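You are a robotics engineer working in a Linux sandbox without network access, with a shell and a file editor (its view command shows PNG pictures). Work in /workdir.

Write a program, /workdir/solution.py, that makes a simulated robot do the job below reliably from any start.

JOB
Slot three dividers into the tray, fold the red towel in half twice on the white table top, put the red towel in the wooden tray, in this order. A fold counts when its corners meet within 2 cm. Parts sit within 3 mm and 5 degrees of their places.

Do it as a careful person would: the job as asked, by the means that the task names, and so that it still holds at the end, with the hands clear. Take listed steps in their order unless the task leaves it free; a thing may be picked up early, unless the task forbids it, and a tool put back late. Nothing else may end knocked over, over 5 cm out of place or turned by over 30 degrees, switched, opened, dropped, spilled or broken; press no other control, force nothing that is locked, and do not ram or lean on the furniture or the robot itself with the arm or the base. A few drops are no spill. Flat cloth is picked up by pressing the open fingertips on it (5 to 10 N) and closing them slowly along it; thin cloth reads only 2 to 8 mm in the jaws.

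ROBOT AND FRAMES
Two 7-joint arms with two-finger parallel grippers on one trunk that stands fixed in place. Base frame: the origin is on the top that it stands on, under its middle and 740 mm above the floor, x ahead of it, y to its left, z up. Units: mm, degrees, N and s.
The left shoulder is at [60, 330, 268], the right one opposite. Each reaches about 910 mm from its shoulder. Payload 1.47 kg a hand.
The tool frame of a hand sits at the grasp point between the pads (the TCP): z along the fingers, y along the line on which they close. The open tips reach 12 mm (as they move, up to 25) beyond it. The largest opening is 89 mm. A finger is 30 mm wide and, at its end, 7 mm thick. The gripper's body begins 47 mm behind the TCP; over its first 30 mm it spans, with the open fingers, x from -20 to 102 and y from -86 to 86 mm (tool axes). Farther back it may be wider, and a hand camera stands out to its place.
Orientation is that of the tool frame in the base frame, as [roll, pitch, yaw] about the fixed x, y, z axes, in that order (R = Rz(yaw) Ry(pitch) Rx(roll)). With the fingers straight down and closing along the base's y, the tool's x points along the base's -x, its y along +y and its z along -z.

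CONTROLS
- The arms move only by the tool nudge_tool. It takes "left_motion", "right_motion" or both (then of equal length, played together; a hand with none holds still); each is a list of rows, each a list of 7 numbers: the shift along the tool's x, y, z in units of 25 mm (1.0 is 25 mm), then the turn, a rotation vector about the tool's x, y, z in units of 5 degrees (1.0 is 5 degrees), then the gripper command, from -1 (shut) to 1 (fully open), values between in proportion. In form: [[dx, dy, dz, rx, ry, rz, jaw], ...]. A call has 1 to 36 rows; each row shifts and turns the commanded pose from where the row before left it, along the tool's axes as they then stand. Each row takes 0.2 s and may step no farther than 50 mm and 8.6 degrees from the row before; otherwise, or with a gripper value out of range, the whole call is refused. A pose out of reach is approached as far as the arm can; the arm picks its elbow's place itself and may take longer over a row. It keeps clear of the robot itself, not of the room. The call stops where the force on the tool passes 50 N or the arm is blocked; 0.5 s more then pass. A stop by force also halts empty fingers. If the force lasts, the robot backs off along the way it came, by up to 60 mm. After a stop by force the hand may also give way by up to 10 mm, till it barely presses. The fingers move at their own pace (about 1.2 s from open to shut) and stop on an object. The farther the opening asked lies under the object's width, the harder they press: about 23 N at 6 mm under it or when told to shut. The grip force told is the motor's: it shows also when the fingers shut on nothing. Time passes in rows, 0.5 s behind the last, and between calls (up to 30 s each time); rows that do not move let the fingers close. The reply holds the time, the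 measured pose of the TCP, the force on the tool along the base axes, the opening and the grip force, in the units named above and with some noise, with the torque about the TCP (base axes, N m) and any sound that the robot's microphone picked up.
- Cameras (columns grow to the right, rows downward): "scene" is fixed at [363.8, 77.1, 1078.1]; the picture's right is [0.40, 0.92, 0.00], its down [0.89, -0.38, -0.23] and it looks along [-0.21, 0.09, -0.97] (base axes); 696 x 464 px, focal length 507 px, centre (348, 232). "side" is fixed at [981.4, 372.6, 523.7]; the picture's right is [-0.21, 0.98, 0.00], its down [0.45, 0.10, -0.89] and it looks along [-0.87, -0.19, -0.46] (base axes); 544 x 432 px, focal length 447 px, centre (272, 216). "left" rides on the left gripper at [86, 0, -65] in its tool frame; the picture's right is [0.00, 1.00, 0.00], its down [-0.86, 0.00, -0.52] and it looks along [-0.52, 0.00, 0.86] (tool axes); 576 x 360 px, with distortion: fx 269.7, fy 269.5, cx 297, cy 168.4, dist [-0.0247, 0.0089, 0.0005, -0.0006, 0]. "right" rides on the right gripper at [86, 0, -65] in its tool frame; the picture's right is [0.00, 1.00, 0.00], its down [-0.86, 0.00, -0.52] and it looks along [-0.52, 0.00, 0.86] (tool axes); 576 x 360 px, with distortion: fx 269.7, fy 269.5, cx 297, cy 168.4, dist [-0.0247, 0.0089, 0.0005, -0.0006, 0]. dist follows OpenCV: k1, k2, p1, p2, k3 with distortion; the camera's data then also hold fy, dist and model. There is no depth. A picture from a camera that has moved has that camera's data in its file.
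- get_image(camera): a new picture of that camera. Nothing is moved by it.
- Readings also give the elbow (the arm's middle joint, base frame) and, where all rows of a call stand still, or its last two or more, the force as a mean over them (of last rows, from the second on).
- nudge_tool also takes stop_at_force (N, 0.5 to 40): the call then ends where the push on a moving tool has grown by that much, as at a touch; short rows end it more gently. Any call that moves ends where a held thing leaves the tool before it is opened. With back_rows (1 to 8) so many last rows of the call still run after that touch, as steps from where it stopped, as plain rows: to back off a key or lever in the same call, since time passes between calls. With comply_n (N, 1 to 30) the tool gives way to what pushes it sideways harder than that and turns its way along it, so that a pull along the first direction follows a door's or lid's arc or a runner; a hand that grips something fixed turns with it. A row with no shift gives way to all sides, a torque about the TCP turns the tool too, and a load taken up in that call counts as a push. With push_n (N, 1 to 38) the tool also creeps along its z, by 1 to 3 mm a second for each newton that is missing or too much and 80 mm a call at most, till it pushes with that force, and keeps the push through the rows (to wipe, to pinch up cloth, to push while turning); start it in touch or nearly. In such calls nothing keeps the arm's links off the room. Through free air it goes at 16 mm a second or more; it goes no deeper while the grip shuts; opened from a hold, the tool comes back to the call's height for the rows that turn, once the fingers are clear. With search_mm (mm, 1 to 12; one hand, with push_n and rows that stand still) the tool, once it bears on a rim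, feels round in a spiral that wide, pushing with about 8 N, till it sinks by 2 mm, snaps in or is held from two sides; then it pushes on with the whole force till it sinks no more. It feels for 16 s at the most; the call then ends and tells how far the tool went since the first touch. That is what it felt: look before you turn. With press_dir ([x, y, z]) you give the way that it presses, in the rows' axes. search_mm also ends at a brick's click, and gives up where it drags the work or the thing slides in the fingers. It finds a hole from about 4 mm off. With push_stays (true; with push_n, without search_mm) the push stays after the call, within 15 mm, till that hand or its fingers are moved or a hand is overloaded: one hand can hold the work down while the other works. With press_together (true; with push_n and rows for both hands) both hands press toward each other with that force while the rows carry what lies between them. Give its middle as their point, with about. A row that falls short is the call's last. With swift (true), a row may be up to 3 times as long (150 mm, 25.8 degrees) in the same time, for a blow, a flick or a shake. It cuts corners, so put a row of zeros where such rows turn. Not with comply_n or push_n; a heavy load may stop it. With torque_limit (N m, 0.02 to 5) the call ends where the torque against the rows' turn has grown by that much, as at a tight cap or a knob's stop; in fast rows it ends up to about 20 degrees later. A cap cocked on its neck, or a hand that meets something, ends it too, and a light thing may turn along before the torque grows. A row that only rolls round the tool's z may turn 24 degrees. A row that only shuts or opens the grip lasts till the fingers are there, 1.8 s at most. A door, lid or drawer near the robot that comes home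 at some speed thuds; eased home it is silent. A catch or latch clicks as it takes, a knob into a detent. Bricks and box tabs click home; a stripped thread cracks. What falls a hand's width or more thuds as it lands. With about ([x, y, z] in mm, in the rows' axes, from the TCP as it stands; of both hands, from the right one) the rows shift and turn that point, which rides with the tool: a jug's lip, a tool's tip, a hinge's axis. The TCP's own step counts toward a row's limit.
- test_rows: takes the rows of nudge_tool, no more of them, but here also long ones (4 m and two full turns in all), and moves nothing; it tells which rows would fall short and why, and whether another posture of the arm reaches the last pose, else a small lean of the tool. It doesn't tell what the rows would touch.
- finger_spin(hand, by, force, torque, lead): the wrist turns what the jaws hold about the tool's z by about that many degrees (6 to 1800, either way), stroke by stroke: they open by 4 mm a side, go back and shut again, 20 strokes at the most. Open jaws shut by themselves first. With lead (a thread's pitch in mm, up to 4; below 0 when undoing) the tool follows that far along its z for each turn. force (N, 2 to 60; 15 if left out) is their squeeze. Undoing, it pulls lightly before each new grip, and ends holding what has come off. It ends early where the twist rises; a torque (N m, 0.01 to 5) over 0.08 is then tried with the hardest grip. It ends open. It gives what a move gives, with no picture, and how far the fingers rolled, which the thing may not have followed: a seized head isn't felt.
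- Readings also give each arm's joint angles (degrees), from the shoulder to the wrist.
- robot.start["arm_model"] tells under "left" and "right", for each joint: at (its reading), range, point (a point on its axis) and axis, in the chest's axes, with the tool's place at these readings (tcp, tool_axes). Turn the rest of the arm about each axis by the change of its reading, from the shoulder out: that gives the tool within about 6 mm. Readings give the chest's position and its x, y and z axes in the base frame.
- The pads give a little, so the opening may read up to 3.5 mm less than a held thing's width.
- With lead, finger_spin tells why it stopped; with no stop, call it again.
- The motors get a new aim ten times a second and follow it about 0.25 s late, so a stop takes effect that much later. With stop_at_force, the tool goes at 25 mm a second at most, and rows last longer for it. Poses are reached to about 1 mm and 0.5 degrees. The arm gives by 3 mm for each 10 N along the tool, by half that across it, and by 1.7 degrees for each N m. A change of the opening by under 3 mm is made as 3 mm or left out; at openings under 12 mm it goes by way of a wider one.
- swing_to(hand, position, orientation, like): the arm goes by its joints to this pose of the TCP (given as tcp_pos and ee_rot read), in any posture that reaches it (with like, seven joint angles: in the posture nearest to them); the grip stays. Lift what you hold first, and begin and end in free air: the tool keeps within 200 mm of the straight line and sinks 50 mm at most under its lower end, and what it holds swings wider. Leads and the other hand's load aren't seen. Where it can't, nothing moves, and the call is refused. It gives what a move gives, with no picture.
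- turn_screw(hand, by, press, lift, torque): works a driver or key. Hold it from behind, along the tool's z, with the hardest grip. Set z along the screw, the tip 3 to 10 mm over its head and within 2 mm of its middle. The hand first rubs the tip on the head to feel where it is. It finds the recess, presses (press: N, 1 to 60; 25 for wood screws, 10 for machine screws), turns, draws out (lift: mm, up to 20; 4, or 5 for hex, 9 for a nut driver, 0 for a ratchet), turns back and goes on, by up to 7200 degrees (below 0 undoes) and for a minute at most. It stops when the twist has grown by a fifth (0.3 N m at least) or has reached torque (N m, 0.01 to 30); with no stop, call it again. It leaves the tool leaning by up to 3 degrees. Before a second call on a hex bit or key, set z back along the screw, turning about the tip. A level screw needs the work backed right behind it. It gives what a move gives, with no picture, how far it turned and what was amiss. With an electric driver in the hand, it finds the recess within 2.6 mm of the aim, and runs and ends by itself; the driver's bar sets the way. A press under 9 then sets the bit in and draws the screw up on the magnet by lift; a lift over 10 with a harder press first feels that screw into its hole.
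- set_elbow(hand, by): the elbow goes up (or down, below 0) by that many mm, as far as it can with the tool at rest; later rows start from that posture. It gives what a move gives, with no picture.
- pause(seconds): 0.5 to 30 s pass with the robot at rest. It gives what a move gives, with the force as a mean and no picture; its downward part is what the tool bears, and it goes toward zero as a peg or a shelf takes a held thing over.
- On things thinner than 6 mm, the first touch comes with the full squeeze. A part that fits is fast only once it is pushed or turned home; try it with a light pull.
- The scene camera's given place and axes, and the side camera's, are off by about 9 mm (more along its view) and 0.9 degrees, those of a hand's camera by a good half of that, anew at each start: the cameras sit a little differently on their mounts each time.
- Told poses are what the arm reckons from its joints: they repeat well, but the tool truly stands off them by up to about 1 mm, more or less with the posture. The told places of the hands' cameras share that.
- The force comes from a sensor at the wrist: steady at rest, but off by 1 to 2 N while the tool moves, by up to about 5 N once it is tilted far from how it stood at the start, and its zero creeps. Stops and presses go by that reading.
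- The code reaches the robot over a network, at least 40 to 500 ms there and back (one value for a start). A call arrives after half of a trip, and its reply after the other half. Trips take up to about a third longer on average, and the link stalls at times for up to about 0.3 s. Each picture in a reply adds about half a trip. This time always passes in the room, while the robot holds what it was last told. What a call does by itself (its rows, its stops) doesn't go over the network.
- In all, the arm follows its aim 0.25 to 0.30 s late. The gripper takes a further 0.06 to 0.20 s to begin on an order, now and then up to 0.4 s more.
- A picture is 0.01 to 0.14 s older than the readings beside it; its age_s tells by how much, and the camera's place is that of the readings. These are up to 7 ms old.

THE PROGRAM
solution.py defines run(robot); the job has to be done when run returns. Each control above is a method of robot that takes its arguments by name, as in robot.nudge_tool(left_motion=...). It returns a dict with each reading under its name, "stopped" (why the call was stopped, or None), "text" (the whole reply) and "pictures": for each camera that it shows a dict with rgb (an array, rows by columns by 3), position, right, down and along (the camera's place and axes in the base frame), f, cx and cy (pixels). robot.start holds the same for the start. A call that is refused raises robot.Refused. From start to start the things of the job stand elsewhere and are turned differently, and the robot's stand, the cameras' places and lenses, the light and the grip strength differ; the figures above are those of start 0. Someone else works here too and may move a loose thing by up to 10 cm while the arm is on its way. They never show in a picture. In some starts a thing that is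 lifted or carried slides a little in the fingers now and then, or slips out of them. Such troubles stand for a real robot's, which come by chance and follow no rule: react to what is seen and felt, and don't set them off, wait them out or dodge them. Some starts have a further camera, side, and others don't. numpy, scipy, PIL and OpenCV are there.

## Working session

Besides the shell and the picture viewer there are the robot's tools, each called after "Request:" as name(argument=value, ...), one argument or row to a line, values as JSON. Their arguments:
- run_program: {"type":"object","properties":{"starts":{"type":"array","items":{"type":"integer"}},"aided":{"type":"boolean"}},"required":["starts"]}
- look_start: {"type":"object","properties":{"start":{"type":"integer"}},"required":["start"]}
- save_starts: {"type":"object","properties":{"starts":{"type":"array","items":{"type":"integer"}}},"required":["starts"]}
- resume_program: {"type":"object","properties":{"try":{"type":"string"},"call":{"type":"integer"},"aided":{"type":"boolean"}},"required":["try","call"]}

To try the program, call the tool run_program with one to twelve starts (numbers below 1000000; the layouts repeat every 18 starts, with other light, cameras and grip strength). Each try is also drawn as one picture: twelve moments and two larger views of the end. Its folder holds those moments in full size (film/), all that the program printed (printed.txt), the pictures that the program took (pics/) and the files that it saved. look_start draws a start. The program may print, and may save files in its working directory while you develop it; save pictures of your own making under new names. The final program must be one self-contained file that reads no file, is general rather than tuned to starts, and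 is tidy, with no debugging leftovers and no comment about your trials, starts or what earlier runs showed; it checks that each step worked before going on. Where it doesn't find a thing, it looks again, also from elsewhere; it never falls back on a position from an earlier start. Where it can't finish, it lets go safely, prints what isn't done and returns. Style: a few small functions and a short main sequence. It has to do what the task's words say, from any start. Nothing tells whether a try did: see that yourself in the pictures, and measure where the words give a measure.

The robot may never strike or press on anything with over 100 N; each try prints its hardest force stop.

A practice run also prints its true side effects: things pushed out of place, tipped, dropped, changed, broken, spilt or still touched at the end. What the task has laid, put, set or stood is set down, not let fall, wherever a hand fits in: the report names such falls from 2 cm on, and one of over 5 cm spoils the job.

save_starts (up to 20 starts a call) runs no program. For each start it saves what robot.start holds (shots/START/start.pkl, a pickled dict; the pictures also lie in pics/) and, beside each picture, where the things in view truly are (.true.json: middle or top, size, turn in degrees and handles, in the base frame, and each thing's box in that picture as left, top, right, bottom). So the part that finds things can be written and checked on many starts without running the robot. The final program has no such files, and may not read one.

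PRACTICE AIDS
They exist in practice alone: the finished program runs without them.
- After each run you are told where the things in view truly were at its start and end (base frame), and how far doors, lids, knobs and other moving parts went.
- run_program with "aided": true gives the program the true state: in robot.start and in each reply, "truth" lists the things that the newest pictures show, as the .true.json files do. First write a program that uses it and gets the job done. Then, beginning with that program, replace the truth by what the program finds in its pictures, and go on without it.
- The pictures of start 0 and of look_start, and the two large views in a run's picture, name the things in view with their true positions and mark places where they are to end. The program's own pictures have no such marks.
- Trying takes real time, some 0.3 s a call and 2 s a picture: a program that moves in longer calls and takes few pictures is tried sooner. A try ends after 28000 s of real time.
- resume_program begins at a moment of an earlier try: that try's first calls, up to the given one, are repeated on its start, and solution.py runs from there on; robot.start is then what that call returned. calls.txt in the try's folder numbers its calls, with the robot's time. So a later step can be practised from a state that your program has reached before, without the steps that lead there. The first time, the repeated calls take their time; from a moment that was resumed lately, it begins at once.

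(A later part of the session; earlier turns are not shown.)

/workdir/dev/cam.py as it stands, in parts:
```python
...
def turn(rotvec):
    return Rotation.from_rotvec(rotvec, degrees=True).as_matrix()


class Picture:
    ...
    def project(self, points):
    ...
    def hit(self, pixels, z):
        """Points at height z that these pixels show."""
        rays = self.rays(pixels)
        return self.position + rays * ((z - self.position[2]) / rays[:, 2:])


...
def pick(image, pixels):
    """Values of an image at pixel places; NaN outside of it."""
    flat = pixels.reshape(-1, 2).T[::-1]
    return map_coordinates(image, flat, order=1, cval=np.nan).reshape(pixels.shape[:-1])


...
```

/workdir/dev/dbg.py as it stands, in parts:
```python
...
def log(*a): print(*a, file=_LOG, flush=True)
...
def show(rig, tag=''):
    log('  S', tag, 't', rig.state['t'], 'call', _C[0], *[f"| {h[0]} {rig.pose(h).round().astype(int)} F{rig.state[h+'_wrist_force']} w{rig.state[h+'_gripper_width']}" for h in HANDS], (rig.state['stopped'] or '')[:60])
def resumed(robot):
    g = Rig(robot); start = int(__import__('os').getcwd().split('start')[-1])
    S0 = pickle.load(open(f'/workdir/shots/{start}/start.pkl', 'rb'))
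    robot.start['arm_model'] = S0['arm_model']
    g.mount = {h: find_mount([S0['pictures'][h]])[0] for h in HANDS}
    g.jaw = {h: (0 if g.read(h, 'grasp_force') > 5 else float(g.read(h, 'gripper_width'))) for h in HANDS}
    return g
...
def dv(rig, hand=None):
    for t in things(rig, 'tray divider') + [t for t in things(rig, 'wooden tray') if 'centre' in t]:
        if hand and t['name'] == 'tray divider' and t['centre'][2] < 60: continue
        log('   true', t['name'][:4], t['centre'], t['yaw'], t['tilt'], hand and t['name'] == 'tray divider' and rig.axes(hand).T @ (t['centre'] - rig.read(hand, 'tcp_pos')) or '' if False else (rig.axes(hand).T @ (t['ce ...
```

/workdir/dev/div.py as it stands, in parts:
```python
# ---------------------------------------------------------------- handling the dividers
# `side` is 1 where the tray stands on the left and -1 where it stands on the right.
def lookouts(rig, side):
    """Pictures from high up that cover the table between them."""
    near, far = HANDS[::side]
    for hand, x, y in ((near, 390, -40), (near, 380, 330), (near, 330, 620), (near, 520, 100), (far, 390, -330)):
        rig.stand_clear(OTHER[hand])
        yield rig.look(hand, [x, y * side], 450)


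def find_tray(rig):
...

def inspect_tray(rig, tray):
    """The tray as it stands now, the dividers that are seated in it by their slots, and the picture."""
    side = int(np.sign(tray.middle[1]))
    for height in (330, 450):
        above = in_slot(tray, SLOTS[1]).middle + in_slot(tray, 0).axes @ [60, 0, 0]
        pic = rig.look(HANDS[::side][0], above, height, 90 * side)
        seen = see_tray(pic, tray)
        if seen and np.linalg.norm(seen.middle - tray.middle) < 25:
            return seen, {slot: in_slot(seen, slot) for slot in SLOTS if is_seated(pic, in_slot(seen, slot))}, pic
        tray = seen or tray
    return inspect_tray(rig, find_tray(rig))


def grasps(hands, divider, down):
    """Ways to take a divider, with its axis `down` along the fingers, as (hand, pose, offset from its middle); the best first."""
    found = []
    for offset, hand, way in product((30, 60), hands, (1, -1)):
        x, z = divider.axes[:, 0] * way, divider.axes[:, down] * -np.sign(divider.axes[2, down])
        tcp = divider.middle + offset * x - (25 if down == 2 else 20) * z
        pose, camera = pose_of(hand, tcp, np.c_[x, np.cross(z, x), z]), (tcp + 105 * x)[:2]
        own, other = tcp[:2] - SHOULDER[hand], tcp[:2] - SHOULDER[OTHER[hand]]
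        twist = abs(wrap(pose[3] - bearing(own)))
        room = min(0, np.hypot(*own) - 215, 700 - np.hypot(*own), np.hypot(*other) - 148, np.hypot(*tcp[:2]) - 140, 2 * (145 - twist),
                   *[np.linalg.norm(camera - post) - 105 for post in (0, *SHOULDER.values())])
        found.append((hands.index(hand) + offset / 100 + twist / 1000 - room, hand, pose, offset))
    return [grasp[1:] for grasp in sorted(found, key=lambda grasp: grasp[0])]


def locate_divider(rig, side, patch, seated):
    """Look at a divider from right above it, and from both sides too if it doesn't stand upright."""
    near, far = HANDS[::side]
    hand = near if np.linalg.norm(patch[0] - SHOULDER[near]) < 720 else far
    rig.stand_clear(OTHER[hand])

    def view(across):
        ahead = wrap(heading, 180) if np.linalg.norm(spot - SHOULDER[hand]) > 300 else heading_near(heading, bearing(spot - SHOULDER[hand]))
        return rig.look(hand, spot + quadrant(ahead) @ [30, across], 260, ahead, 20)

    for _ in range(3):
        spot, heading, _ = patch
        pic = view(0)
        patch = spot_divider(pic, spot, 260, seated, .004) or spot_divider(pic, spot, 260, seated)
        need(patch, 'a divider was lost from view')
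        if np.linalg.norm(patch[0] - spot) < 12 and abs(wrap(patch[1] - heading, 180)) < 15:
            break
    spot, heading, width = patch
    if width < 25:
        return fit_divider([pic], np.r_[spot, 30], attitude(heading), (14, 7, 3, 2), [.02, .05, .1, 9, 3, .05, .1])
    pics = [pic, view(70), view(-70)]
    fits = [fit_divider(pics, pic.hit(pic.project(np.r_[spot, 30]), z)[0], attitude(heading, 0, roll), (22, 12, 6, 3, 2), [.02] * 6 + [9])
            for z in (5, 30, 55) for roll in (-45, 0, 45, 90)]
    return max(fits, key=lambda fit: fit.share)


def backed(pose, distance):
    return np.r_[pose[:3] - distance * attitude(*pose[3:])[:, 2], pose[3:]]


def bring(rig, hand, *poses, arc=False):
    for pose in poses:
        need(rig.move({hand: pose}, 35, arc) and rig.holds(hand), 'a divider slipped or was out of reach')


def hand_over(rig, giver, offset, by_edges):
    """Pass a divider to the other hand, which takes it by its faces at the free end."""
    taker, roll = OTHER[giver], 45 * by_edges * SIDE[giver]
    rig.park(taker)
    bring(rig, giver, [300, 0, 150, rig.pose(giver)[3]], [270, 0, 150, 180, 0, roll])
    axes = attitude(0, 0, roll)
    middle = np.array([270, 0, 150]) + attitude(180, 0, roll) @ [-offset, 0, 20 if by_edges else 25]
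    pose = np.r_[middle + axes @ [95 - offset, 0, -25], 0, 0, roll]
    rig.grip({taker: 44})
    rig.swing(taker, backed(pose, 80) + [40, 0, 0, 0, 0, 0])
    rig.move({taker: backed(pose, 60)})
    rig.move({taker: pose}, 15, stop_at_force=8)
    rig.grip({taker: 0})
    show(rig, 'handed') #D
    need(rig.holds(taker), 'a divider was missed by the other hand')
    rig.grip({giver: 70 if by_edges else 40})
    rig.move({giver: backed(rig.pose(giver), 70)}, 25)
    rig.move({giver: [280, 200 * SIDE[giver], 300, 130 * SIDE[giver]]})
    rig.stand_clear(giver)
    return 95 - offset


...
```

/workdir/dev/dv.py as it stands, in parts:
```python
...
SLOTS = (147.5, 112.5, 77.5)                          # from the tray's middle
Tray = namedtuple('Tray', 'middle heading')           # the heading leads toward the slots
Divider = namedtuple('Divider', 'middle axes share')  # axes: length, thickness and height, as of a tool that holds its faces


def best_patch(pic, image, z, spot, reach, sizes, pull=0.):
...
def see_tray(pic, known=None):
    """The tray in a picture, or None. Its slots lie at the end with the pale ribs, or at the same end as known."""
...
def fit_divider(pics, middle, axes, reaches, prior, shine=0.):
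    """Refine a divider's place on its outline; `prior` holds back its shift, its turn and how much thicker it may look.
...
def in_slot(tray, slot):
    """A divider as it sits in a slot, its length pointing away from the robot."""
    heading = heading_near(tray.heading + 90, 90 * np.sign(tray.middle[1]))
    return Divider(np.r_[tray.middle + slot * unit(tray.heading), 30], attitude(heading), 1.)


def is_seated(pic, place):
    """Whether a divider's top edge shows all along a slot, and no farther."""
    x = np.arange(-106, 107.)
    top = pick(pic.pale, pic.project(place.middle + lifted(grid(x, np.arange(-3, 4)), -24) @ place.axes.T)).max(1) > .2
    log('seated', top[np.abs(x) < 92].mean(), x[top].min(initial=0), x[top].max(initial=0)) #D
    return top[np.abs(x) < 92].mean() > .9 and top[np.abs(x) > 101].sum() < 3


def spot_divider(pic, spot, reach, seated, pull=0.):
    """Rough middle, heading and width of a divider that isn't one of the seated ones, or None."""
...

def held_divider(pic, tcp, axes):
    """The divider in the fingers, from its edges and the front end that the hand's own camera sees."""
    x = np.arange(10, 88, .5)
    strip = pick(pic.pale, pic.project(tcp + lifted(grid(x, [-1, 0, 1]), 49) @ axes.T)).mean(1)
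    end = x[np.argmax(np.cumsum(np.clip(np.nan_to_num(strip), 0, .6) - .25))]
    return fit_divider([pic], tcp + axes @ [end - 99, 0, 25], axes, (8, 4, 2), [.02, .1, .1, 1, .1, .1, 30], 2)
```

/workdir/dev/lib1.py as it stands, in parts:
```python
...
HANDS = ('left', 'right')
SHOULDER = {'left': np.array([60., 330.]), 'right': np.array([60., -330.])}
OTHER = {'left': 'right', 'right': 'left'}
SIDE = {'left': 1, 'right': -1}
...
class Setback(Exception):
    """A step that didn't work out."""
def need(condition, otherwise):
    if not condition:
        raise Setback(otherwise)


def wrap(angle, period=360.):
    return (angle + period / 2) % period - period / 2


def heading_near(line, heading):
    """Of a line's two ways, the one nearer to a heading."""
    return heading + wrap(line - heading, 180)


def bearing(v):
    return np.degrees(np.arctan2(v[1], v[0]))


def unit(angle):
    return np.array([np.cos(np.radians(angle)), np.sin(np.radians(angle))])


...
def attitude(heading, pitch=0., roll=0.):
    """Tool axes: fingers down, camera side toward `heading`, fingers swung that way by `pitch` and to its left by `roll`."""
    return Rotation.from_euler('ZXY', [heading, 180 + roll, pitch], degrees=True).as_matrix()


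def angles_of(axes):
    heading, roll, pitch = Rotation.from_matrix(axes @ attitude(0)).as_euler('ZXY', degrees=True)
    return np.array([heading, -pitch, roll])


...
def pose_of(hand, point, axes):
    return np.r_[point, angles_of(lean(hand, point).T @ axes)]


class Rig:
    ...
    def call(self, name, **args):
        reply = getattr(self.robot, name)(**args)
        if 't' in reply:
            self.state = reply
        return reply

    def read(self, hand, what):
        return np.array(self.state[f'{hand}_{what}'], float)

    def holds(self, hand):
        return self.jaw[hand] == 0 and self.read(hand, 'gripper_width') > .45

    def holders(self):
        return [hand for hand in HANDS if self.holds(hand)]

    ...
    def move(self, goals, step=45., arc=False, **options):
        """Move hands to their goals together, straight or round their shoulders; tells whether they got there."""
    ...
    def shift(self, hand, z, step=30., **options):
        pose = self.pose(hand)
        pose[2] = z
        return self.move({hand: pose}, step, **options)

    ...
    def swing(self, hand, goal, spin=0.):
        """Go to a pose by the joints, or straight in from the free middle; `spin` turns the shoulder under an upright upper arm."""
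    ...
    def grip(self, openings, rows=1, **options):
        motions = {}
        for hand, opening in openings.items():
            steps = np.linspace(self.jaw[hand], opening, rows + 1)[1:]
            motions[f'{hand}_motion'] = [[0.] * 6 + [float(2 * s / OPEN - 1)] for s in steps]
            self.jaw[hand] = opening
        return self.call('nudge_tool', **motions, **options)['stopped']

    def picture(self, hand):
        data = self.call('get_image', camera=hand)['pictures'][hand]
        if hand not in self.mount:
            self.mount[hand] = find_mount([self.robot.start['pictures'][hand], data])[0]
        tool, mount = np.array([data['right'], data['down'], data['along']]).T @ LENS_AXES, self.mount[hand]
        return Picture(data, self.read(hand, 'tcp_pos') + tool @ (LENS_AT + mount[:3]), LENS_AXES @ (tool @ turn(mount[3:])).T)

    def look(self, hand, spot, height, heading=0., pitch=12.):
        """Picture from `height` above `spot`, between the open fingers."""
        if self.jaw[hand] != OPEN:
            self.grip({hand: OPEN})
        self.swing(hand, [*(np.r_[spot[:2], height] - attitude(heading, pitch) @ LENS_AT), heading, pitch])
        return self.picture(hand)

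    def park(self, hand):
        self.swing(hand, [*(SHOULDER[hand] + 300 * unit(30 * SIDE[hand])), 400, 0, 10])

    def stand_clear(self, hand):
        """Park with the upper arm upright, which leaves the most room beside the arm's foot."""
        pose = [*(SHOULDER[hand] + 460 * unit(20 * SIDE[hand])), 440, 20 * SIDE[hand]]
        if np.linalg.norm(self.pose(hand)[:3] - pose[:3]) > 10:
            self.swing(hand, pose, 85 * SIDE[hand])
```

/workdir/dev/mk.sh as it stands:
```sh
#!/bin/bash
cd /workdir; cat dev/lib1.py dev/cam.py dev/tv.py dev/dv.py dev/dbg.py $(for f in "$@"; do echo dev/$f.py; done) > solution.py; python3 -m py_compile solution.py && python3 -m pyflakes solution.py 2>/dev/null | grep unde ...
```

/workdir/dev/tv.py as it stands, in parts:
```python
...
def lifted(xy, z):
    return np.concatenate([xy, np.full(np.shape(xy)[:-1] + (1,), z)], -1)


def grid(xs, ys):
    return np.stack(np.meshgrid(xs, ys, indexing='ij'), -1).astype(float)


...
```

View /workdir/view/a.png

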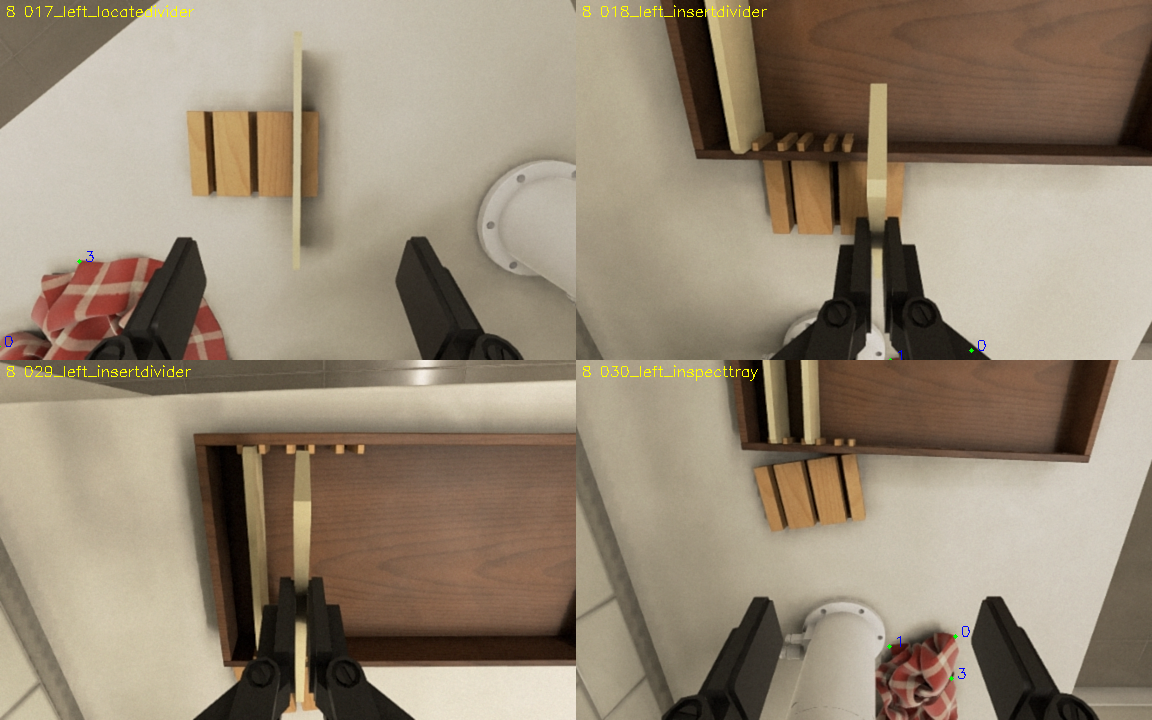

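```bash
cd /workdir; cat > dev/x16.py <<'E'
@guarded
def run(robot):
    rig = resumed(robot)
    def sh(tag):
        show(rig, tag); r = rig.call('get_image', camera='scene'); log([(t['name'][:7], t.get('centre'), t.get('tilt')) for t in r['truth'] if 'centre' in t], rig.state['left_joint angles'], rig.state['left_elbow'])
    sh('gripped')
    rig.shift('left', 150, 20); sh('lifted'); rig.picture('left')
    rig.move({'left': [320, 230, 150, 20]}, 35); sh('mid'); rig.picture('left')
    rig.move({'left': [109, 576, 150, 90, 10]}, 35, True); sh('hover'); rig.picture('left')
E
dev/mk.sh x16
```

```text
(no output)
```

Request:
resume_program(
  try="055_start8",
  call=102,
  aided=true,
)

```text
start 8: the program ran to its end; ended at 214 s after 10 calls; force stops 0; side effects: lt divider0 is still touched; lt divider1 is still touched; picture: runs/057_start8/film.png
truly, at the start (base frame, mm): tray divider middle [262.0, -159.0, 30.0], turned 145.0 degrees; tray divider middle [284.0, -126.0, 30.0], turned 145.0 degrees; tray divider middle [307.0, -93.0, 30.0], turned 145.0 degrees; red towel middle [210.0, 162.0, 20.0], its own corners [[270.0, 258.0, 1.0], [165.0, 260.0, 3.0], [83.0, 53.0, 1.0], [297.0, 104.0, 1.0]], 28% lying open; white table top top [100.0, 200.0, 0.0], turned 90.0 degrees; wooden tray top [274.0, 550.0, 6.0], turned 90.0 degrees; wooden tray middle [222.0, 550.0, 20.0], turned 90.0 degrees; slotted block middle [284.0, -126.0, 11.0], turned 145.0 degrees
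truly, at the end (base frame, mm): tray divider middle [110.0, 565.0, 87.0], turned -89.0 degrees; tray divider middle [433.0, -465.0, 410.0], turned -20.0 degrees; tray divider middle [6.0, 703.0, 30.0], turned -90.0 degrees; red towel middle [183.0, 205.0, 20.0], its own corners [[231.0, 319.0, 1.0], [138.0, 294.0, 1.0], [104.0, 40.0, 1.0], [249.0, 224.0, 7.0]], 25% lying open; white table top top [100.0, 200.0, 0.0], turned 90.0 degrees; wooden tray top [207.0, 703.0, 6.0], turned 90.0 degrees; slotted block middle [71.0, 555.0, 11.0], turned -90.0 degrees; wooden tray middle [154.0, 703.0, 20.0], turned 90.0 degrees
```

```bash
cd /workdir; cut -c1-400 runs/057_start8/log.txt | head -50
```

```text
  S gripped t 203.8 call 0 | l [ 287 -176   54  -35    0    0] F[0.7, 0.4, -0.2] w5.9 | r [ 492 -488  440  -20    0    0] F[-0.2, 0.1, 0.1] w5.9 
[('tray di', [261.0, -159.0, 30.0], 0), ('tray di', [433.0, -465.0, 410.0], 176), ('tray di', [74.0, 551.0, 30.0], 0), ('red tow', [210.0, 162.0, 20.0], None), ('slotted', [284.0, -126.0, 11.0], 0)] [65.2, 29.1, 0.7, 107.9, -0.7, 42.9, 31.7] [138.0, 159.0, 498.8]
  S lifted t 205.9 call 2 | l [ 288 -176  150  -35    0    0] F[0.3, 0.1, -0.8] w6.4 | r [ 492 -488  440  -20    0    0] F[-0.2, 0.0, 0.1] w5.9 
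[('tray di', [275.0, -169.0, 88.0], 41), ('tray di', [433.0, -465.0, 410.0], 176), ('tray di', [74.0, 551.0, 30.0], 0), ('red tow', [210.0, 162.0, 20.0], None), ('slotted', [284.0, -126.0, 11.0], 0)] [64.5, 20.5, 1.5, 103.6, -0.7, 55.8, 31.7] [124.0, 191.9, 523.8]
  T #1 run t 205.9 call 4 ([[270, 258, 1], [165, 260, 3], [83, 53, 1], [297, 104, 1]], 0.28, 69.0)
  S mid t 209.5 call 5 | l [318 231 149  20   0   0] F[0.7, 0.0, -0.8] w5.9 | r [ 492 -487  440  -20    0    0] F[-0.3, 0.1, 0.0] w5.9 
[('tray di', [303.0, 226.0, 87.0], 40), ('tray di', [433.0, -465.0, 410.0], 176), ('tray di', [74.0, 551.0, 30.0], 0), ('red tow', [182.0, 206.0, 20.0], None), ('slotted', [283.0, 257.0, 11.0], 0), ('wooden ', [222.0, 550.0, 20.0], 0)] [37.4, -33.6, -16.6, 159.4, -11.0, 55.1, 50.3] [-27.1, 415.1, 540.2]
  T #2 run t 209.5 call 7 ([[230, 321, 1], [138, 294, 1], [104, 40, 1], [234, 232, 15]], 0.24, 70.0)
ELBOW nudge_tool left [-165.0, 213.1, 423.1] [-35, -65, -43, 169, -47, 67, 49]
  S hover t 213.3 call 8 | l [109 575 148  90  10   0] F[1.8, -1.4, 0.0] w5.9 | r [ 492 -488  440  -20    0    0] F[-0.1, 0.0, 0.3] w5.9 
[('tray di', [110.0, 565.0, 87.0], 43), ('tray di', [433.0, -465.0, 410.0], 176), ('tray di', [6.0, 703.0, 30.0], 0), ('red tow', [183.0, 205.0, 20.0], None), ('slotted', [71.0, 555.0, 11.0], 0), ('wooden ', [154.0, 703.0, 20.0], 0)] [-35.7, -65.8, -43.4, 169.2, -47.9, 67.5, 49.1] [-165.0, 213.1, 423.1]
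  T #3 run t 213.3 call 10 ([[231, 319, 1], [138, 294, 1], [104, 40, 1], [249, 224, 7]], 0.25, 69.0)
```

```bash
cd /workdir; python3 - <<'E'
s=open('dev/div.py').read()
a=s.index('def inspect_tray'); b=s.index('def locate_divider')
s=s[:a]+'''def inspect_tray(rig, tray):
    """The tray as it stands now, the dividers that are seated in it by their slots, and the picture."""
    side = int(np.sign(tray.middle[1]))
    for height in (330, 450, 330, 330):
        above = in_slot(tray, SLOTS[1]).middle + in_slot(tray, 0).axes @ [60, 0, 0]
        pic = rig.look(HANDS[::side][0], above, height, 90 * side)
        seen = see_tray(pic, tray)
        if seen and np.linalg.norm(seen.middle - tray.middle) < 25:
            return seen, {slot: in_slot(seen, slot) for slot in SLOTS if is_seated(pic, in_slot(seen, slot))}, pic
        tray = seen or find_tray(rig)
    raise Setback('the tray is not in view')


def pose_for(hold, middle, axes):
    """The tool's pose that holds a divider that way; `axes` are the divider's length, the way between the fingers and the way along them."""
    return pose_of(hold.hand, middle + axes @ [hold.offset, 0, -20 if hold.by_edges else -25], axes @ turn([0, hold.pitch, 0]))


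def best_grasp(side, divider):
    """How to take a divider, and the tool's pose for it: by its edges if it lies flat, else by its faces."""
    by_edges, found = abs(divider.axes[2, 1]) > .7, []
    hands, down = HANDS[::-side if by_edges else side], divider.axes[:, 1 if by_edges else 2]
    for (offset, pitch), hand, way in product(((30, 0), (60, 0), (80, -20)), hands, (1, -1)):
        x, z, hold = divider.axes[:, 0] * way, down * -np.sign(down[2]), Hold(hand, offset, pitch, by_edges)
        pose = pose_for(hold, divider.middle, np.c_[x, np.cross(z, x), z])
        wrist, camera = backed(pose, 180)[:2], pose[:2] + 105 * x[:2]
        own, twist = wrist - SHOULDER[hand], abs(wrap(pose[3] - bearing(wrist - SHOULDER[hand])))
        room = min(0, np.hypot(*own) - 215, 700 - np.hypot(*own), np.linalg.norm(wrist - SHOULDER[OTHER[hand]]) - 148, 2 * (145 - twist),
                   np.linalg.norm(wrist - np.clip(wrist, [-50, -900], [100, 900]) * [0, 1] - [0, 0]) * 0 + wrist[0] - 65 if abs(wrist[1]) < 330 else 0,
                   *[np.linalg.norm(point - post) - 105 for post in (0, *SHOULDER.values()) for point in (camera, pose[:2])])
        found.append((hands.index(hand) + offset / 100 - pitch / 10 + twist / 1000 - room, hold, pose))
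    return min(found, key=lambda grasp: grasp[0])[1:]


'''+s[b:]
s=s.replace('''                   np.linalg.norm(wrist - np.clip(wrist, [-50, -900], [100, 900]) * [0, 1] - [0, 0]) * 0 + wrist[0] - 65 if abs(wrist[1]) < 330 else 0,
''','''                   np.hypot(*wrist) - 140, max(wrist[0] - 65, wrist[1] * SIDE[hand]),
''')
s=s.replace("np.r_[spot, 30], attitude(heading), (14, 7, 3, 2), [.02, .05, .1, 9, 3, .05, .1])","np.r_[spot, 29], attitude(heading), (14, 7, 3, 2), [.02, .05, 3, 9, 3, .05, .1])")
a=s.index('def hand_over')
s=s[:a]+'''def hand_over(rig, hold):
    """Pass a divider to the other hand, which takes it by its faces at the free end."""
    giver, taken = hold.hand, Hold(OTHER[hold.hand], 62, 0, False)
    rig.park(taken.hand)
    pose = pose_for(hold, np.array([310, 0, 150]), attitude(180, 0, 45 * hold.by_edges * SIDE[giver]))
    bring(rig, giver, [300, 0, CARRY, rig.pose(giver)[3], hold.pitch], pose)
    for _ in range(3):
        held = held_divider(rig.picture(giver), rig.read(giver, 'tcp_pos'), rig.axes(giver), hold)
        log('to hand over', held.middle, angles_of(held.axes), held.share); dv(rig) #D
        x, z = -held.axes[:, 0], held.axes[:, 2] * -np.sign(held.axes[2, 2])
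        pose = pose_for(taken, held.middle, np.c_[x, np.cross(z, x), z])
        rig.grip({taken.hand: 50})
        rig.swing(taken.hand, backed(pose, 80) + [40, 0, 0, 0, 0, 0])
        rig.move({taken.hand: backed(pose, 60)})
        if rig.move({taken.hand: pose}, 15, stop_at_force=8):
            rig.grip({taken.hand: 0})
        show(rig, 'handed') #D
        if rig.holds(taken.hand):
            withdraw(rig, giver, 70 if hold.by_edges else 40)
            return taken
        withdraw(rig, taken.hand, 50)
        need(rig.holds(giver), 'a divider slipped')
    raise Setback('a divider was missed by the other hand')


def withdraw(rig, hand, opening):
    """Open a hand and take it away from the other one."""
    rig.grip({hand: opening})
    rig.move({hand: backed(rig.pose(hand), 70)}, 25)
    rig.move({hand: [300, 160 * SIDE[hand], 300, rig.pose(hand)[3]]})
    rig.stand_clear(hand)


def fetch_divider(rig, side, pic, seated):
    """Get a divider that isn't seated into the hand on the tray's side, upright and held by its faces."""
    near, far = HANDS[::side]
    patches = (spot_divider(pic, pic.hit([[297, 168]], 30)[0, :2], 460, seated) for pic in chain([pic], lookouts(rig, side)))
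    patch = next(filter(None, patches), None)
    need(patch, 'no further divider is in view')
    divider = locate_divider(rig, side, patch, seated)
    hold, pose = best_grasp(side, divider)
    hand, width, opening = (hold.hand, 47, 64) if hold.by_edges else (hold.hand, 6, 26)
    log('divider', divider.middle, divider.share, hold, pose); dv(rig) #D
    rig.stand_clear(OTHER[hand])
    rig.jaw[hand] = opening
    rig.swing(hand, backed(pose, 90))
    need(rig.move({hand: backed(pose, 40)}, 25), 'a divider is out of reach')
    rig.move({hand: backed(pose, -3 * hold.by_edges)}, 5 if hold.by_edges else 12, stop_at_force=3 if hold.by_edges else 6)
    if hold.by_edges:
        rig.move({hand: backed(rig.pose(hand), 3)})
    rig.grip({hand: 0})
    show(rig, 'gripped') #D
    if abs(rig.read(hand, 'gripper_width') - width) > 4:
        rig.grip({hand: opening})
    rig.shift(hand, CARRY, 20)
    need(rig.holds(hand), 'a divider was missed')
    while hold.by_edges or hold.pitch or hold.hand == far:
        hold = hand_over(rig, hold)
    return hold


def insert_divider(rig, hold, tray, slot):
    """Lower the held divider into a slot; where it lands on a rim or rib, lift it, look again and try a little to the side."""
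    hand, side, lever = hold.hand, SIDE[hold.hand], 0
    for azimuth in (-20, 45):
        if bearing(rig.pose(hand)[:2] - SHOULDER[hand]) * side < azimuth:
            bring(rig, hand, [*(SHOULDER[hand] + 320 * unit(azimuth * side)), CARRY, (azimuth + 30) * side], arc=True)
    for along, across in ((0, 0), (0, 0), (1.5, 0), (0, 1.7), (0, -1.7), (3, 0), (1.5, 3), (1.5, -3)):
        for _ in range(3):
            place, known = in_slot(tray, slot), tray
            bring(rig, hand, [*(place.middle[:2] + 30 * place.axes[:2, 0]), CARRY, bearing(place.axes[:, 0]), 10], arc=True)
            pic = rig.picture(hand)
            tray = see_tray(pic, known)
            need(tray, 'the tray was lost from view')
            if np.linalg.norm(tray.middle - known.middle) < 10:
                break
        tcp, axes, place = rig.read(hand, 'tcp_pos'), rig.axes(hand), in_slot(tray, slot)
        held = held_divider(pic, tcp, axes, hold)
        log('held', axes.T @ (held.middle - tcp), Rotation.from_matrix(axes.T @ held.axes).as_rotvec(degrees=True), held.share, 'place', place.middle); dv(rig, hand) #D
        need(held.share > .5 and (tcp - held.middle) @ held.axes[:, 2] > -41 and abs(held.axes[:, 0] @ axes[:, 2]) < .25, 'a divider slid in the fingers')
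        back = place.axes @ held.axes.T
        seat = place.middle + place.axes @ [-along * np.sign(lever), across, 0] + back @ (tcp - held.middle)
        above, below = (pose_of(hand, seat + [0, 0, z], back @ axes) for z in (44, -4))
        bring(rig, hand, above, above)
        log('above', rig.pose(hand) - above) #D
        before = rig.read(hand, 'wrist_torque')
        rig.move({hand: below}, 4, stop_at_force=10)
        lever = (rig.read(hand, 'wrist_torque') - before) @ place.axes[:, 1]
        show(rig, 'down %.1f lever %.2f' % (rig.pose(hand)[2] - seat[2], lever)) #D
        if rig.pose(hand)[2] < seat[2] + 8 or not rig.holds(hand):
            return rig.grip({hand: 22})
        rig.move({hand: above}, 15)
    raise Setback('a divider did not go into its slot')


def set_down(rig, hand, tray):
    """Stand a held divider on the tray's free floor, or else lower it to the table's middle, and let go."""
    if SIDE[hand] * tray.middle[1] > 0 and rig.read(hand, 'gripper_width') < 10:
        heading = heading_near(tray.heading, 0)
        pose = [*(tray.middle - 55 * unit(tray.heading) + 35 * unit(heading)), CARRY, heading]
    else:
        pose = [320, 120 * np.sign(tray.middle[1]), CARRY, -40 * SIDE[hand]]
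    rig.shift(hand, CARRY)
    rig.move({hand: pose}, 35, True)
    rig.shift(hand, 20, 5, stop_at_force=6)
    show(rig, 'set down') #D
    rig.grip({hand: rig.read(hand, 'gripper_width') + 20}, 4)


def slot_dividers(rig, tray):
    """Fill the tray's slots; gives the tray as it stands then."""
    side = int(np.sign(tray.middle[1]))
    for _ in range(14):
        for hand in HANDS:
            if rig.pose(hand)[2] < 140:
                rig.shift(hand, 150, 20)
        rig.stand_clear(HANDS[::side][1])
        tray, seated, pic = inspect_tray(rig, tray)
        if len(seated) == len(SLOTS):
            return tray
        try:
            hold = fetch_divider(rig, side, pic, list(seated.values()))
            insert_divider(rig, hold, tray, next(slot for slot in SLOTS if slot not in seated))
        except Setback as setback:
            log('SETBACK', setback, rig.state['t'], _C[0]) #D
            for hand in rig.holders():
                set_down(rig, hand, tray)
    raise Setback('the dividers are not all in their slots')
'''
s=s.replace("# `side` is 1 where the tray stands on the left and -1 where it stands on the right.\n","# `side` is 1 where the tray stands on the left and -1 where it stands on the right.\nCARRY = 200.    # height at which a divider clears all things, even if it hangs askew\n\n\n")
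open('dev/div.py','w').write(s)
s=open('dev/dv.py').read()
s=s.replace("Divider = namedtuple('Divider', 'middle axes share')  # axes: length, thickness and height, as of a tool that holds its faces\n","Divider = namedtuple('Divider', 'middle axes share')  # axes: length, thickness and height, as of a tool that holds its faces\nHold = namedtuple('Hold', 'hand offset pitch by_edges')\n")
a=s.index('def held_divider')
s=s[:a]+'''def held_divider(pic, tcp, axes, hold):
    """The divider in the fingers, from its edges and the front end that the hand's own camera sees."""
    x, axes = np.arange(10, 88, .5), axes @ turn([0, -hold.pitch, 0])
    middle, bottom = (20, 23) if hold.by_edges else (25, 49)
    strip = pick(pic.pale, pic.project(tcp + lifted(grid(x, [-1, 0, 1]), bottom) @ axes.T)).mean(1)
    end = x[np.argmax(np.cumsum(np.clip(np.nan_to_num(strip), 0, .6) - .25))]
    return fit_divider([pic], tcp + axes @ [end - 99, 0, middle], axes @ turn([90 * hold.by_edges, 0, 0]), (8, 4, 2), [.02, .1, .1, 1, .1, .1, 30], 2)
'''
open('dev/dv.py','w').write(s)
E
dev/mk.sh div x15
```

```text
(no output)
```

Request:
run_program(
  starts=[14,8,7,6],
  aided=true,
)

```text
start 14: the program ran to its end; ended at 384 s after 205 calls; force stops 0; side effects: none; picture: runs/058_start14/film.png
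truly, at the start (base frame, mm): tray divider middle [76.0, 220.0, 30.0], turned 23.0 degrees; tray divider middle [92.0, 183.0, 30.0], turned 23.0 degrees; tray divider middle [107.0, 146.0, 30.0], turned 23.0 degrees; red towel middle [225.0, -77.0, 20.0], its own corners [[122.0, -147.0, 1.0], [220.0, -180.0, 4.0], [356.0, -34.0, 1.0], [181.0, 56.0, 1.0]], 29% lying open; white table top top [300.0, -200.0, 0.0], turned -90.0 degrees; wooden tray top [126.0, -550.0, 6.0], turned -90.0 degrees; wooden tray middle [178.0, -550.0, 20.0], turned -90.0 degrees
truly, at the end (base frame, mm): tray divider middle [289.0, -552.0, 30.0], turned -90.0 degrees; tray divider middle [254.0, -552.0, 30.0], turned -90.0 degrees; tray divider middle [324.0, -551.0, 30.0], turned -90.0 degrees; red towel middle [225.0, -77.0, 20.0], its own corners [[122.0, -147.0, 1.0], [220.0, -180.0, 4.0], [356.0, -34.0, 1.0], [181.0, 56.0, 1.0]], 29% lying open; white table top top [300.0, -200.0, 0.0], turned -90.0 degrees; wooden tray top [124.0, -551.0, 6.0], turned -90.0 degrees; wooden tray middle [177.0, -552.0, 20.0], turned -90.0 degrees

start 8: the program ran to its end; ended at 214 s after 120 calls; force stops 0; side effects: none; picture: runs/058_start8/film.png
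truly, at the start (base frame, mm): tray divider middle [262.0, -159.0, 30.0], turned 145.0 degrees; tray divider middle [284.0, -126.0, 30.0], turned 145.0 degrees; tray divider middle [307.0, -93.0, 30.0], turned 145.0 degrees; red towel middle [210.0, 162.0, 20.0], its own corners [[270.0, 258.0, 1.0], [165.0, 260.0, 3.0], [83.0, 53.0, 1.0], [297.0, 104.0, 1.0]], 28% lying open; white table top top [100.0, 200.0, 0.0], turned 90.0 degrees; wooden tray top [274.0, 550.0, 6.0], turned 90.0 degrees; wooden tray middle [222.0, 550.0, 20.0], turned 90.0 degrees; slotted block middle [284.0, -126.0, 11.0], turned 145.0 degrees
truly, at the end (base frame, mm): tray divider middle [145.0, 550.0, 30.0], turned -90.0 degrees; tray divider middle [74.0, 550.0, 30.0], turned -90.0 degrees; tray divider middle [110.0, 551.0, 30.0], turned -90.0 degrees; red towel middle [210.0, 162.0, 20.0], its own corners [[270.0, 258.0, 1.0], [165.0, 260.0, 3.0], [83.0, 53.0, 1.0], [297.0, 104.0, 1.0]], 28% lying open; white table top top [100.0, 200.0, 0.0], turned 90.0 degrees; wooden tray top [275.0, 550.0, 6.0], turned 90.0 degrees; wooden tray middle [222.0, 550.0, 20.0], turned 90.0 degrees

start 7: the program ran to its end; ended at 150 s after 78 calls; force stops 0; side effects: none; picture: runs/058_start7/film.png
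truly, at the start (base frame, mm): tray divider middle [302.0, 274.0, 30.0], turned -35.0 degrees; tray divider middle [279.0, 242.0, 30.0], turned -35.0 degrees; tray divider middle [256.0, 209.0, 30.0], turned -35.0 degrees; red towel middle [226.0, -143.0, 21.0], its own corners [[142.0, -225.0, 3.0], [247.0, -241.0, 1.0], [345.0, -54.0, 1.0], [189.0, 11.0, 1.0]], 26% lying open; white table top top [300.0, -200.0, 0.0], turned -90.0 degrees; wooden tray top [126.0, -550.0, 6.0], turned -90.0 degrees; wooden tray middle [178.0, -550.0, 20.0], turned -90.0 degrees
truly, at the end (base frame, mm): tray divider middle [258.0, -552.0, 30.0], turned 90.0 degrees; tray divider middle [292.0, -550.0, 30.0], turned 90.0 degrees; tray divider middle [327.0, -550.0, 30.0], turned -90.0 degrees; red towel middle [226.0, -143.0, 21.0], its own corners [[142.0, -225.0, 3.0], [247.0, -241.0, 1.0], [345.0, -54.0, 1.0], [189.0, 11.0, 1.0]], 26% lying open; white table top top [300.0, -200.0, 0.0], turned -90.0 degrees; wooden tray top [126.0, -551.0, 6.0], turned -90.0 degrees; wooden tray middle [179.0, -551.0, 20.0], turned -90.0 degrees

start 6: the program ran to its end; ended at 160 s after 80 calls; force stops 0; side effects: none; picture: runs/058_start6/film.png
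truly, at the start (base frame, mm): tray divider middle [153.0, 223.0, 30.0], turned 21.0 degrees; tray divider middle [167.0, 185.0, 30.0], turned 21.0 degrees; tray divider middle [182.0, 148.0, 30.0], turned 21.0 degrees; red towel middle [271.0, -126.0, 20.0], its own corners [[185.0, -196.0, 1.0], [287.0, -238.0, 3.0], [398.0, -54.0, 1.0], [226.0, -36.0, 1.0]], 22% lying open; white table top top [300.0, -200.0, 0.0], turned -90.0 degrees; wooden tray top [126.0, -550.0, 6.0], turned -90.0 degrees; wooden tray middle [178.0, -550.0, 20.0], turned -90.0 degrees
truly, at the end (base frame, mm): tray divider middle [256.0, -552.0, 30.0], turned -90.0 degrees; tray divider middle [292.0, -551.0, 30.0], turned -90.0 degrees; tray divider middle [327.0, -552.0, 30.0], turned -90.0 degrees; red towel middle [271.0, -126.0, 20.0], its own corners [[185.0, -196.0, 1.0], [287.0, -238.0, 3.0], [398.0, -54.0, 1.0], [226.0, -36.0, 1.0]], 22% lying open; white table top top [300.0, -200.0, 0.0], turned -90.0 degrees; wooden tray top [127.0, -551.0, 6.0], turned -90.0 degrees; wooden tray middle [179.0, -552.0, 20.0], turned -90.0 degrees
```

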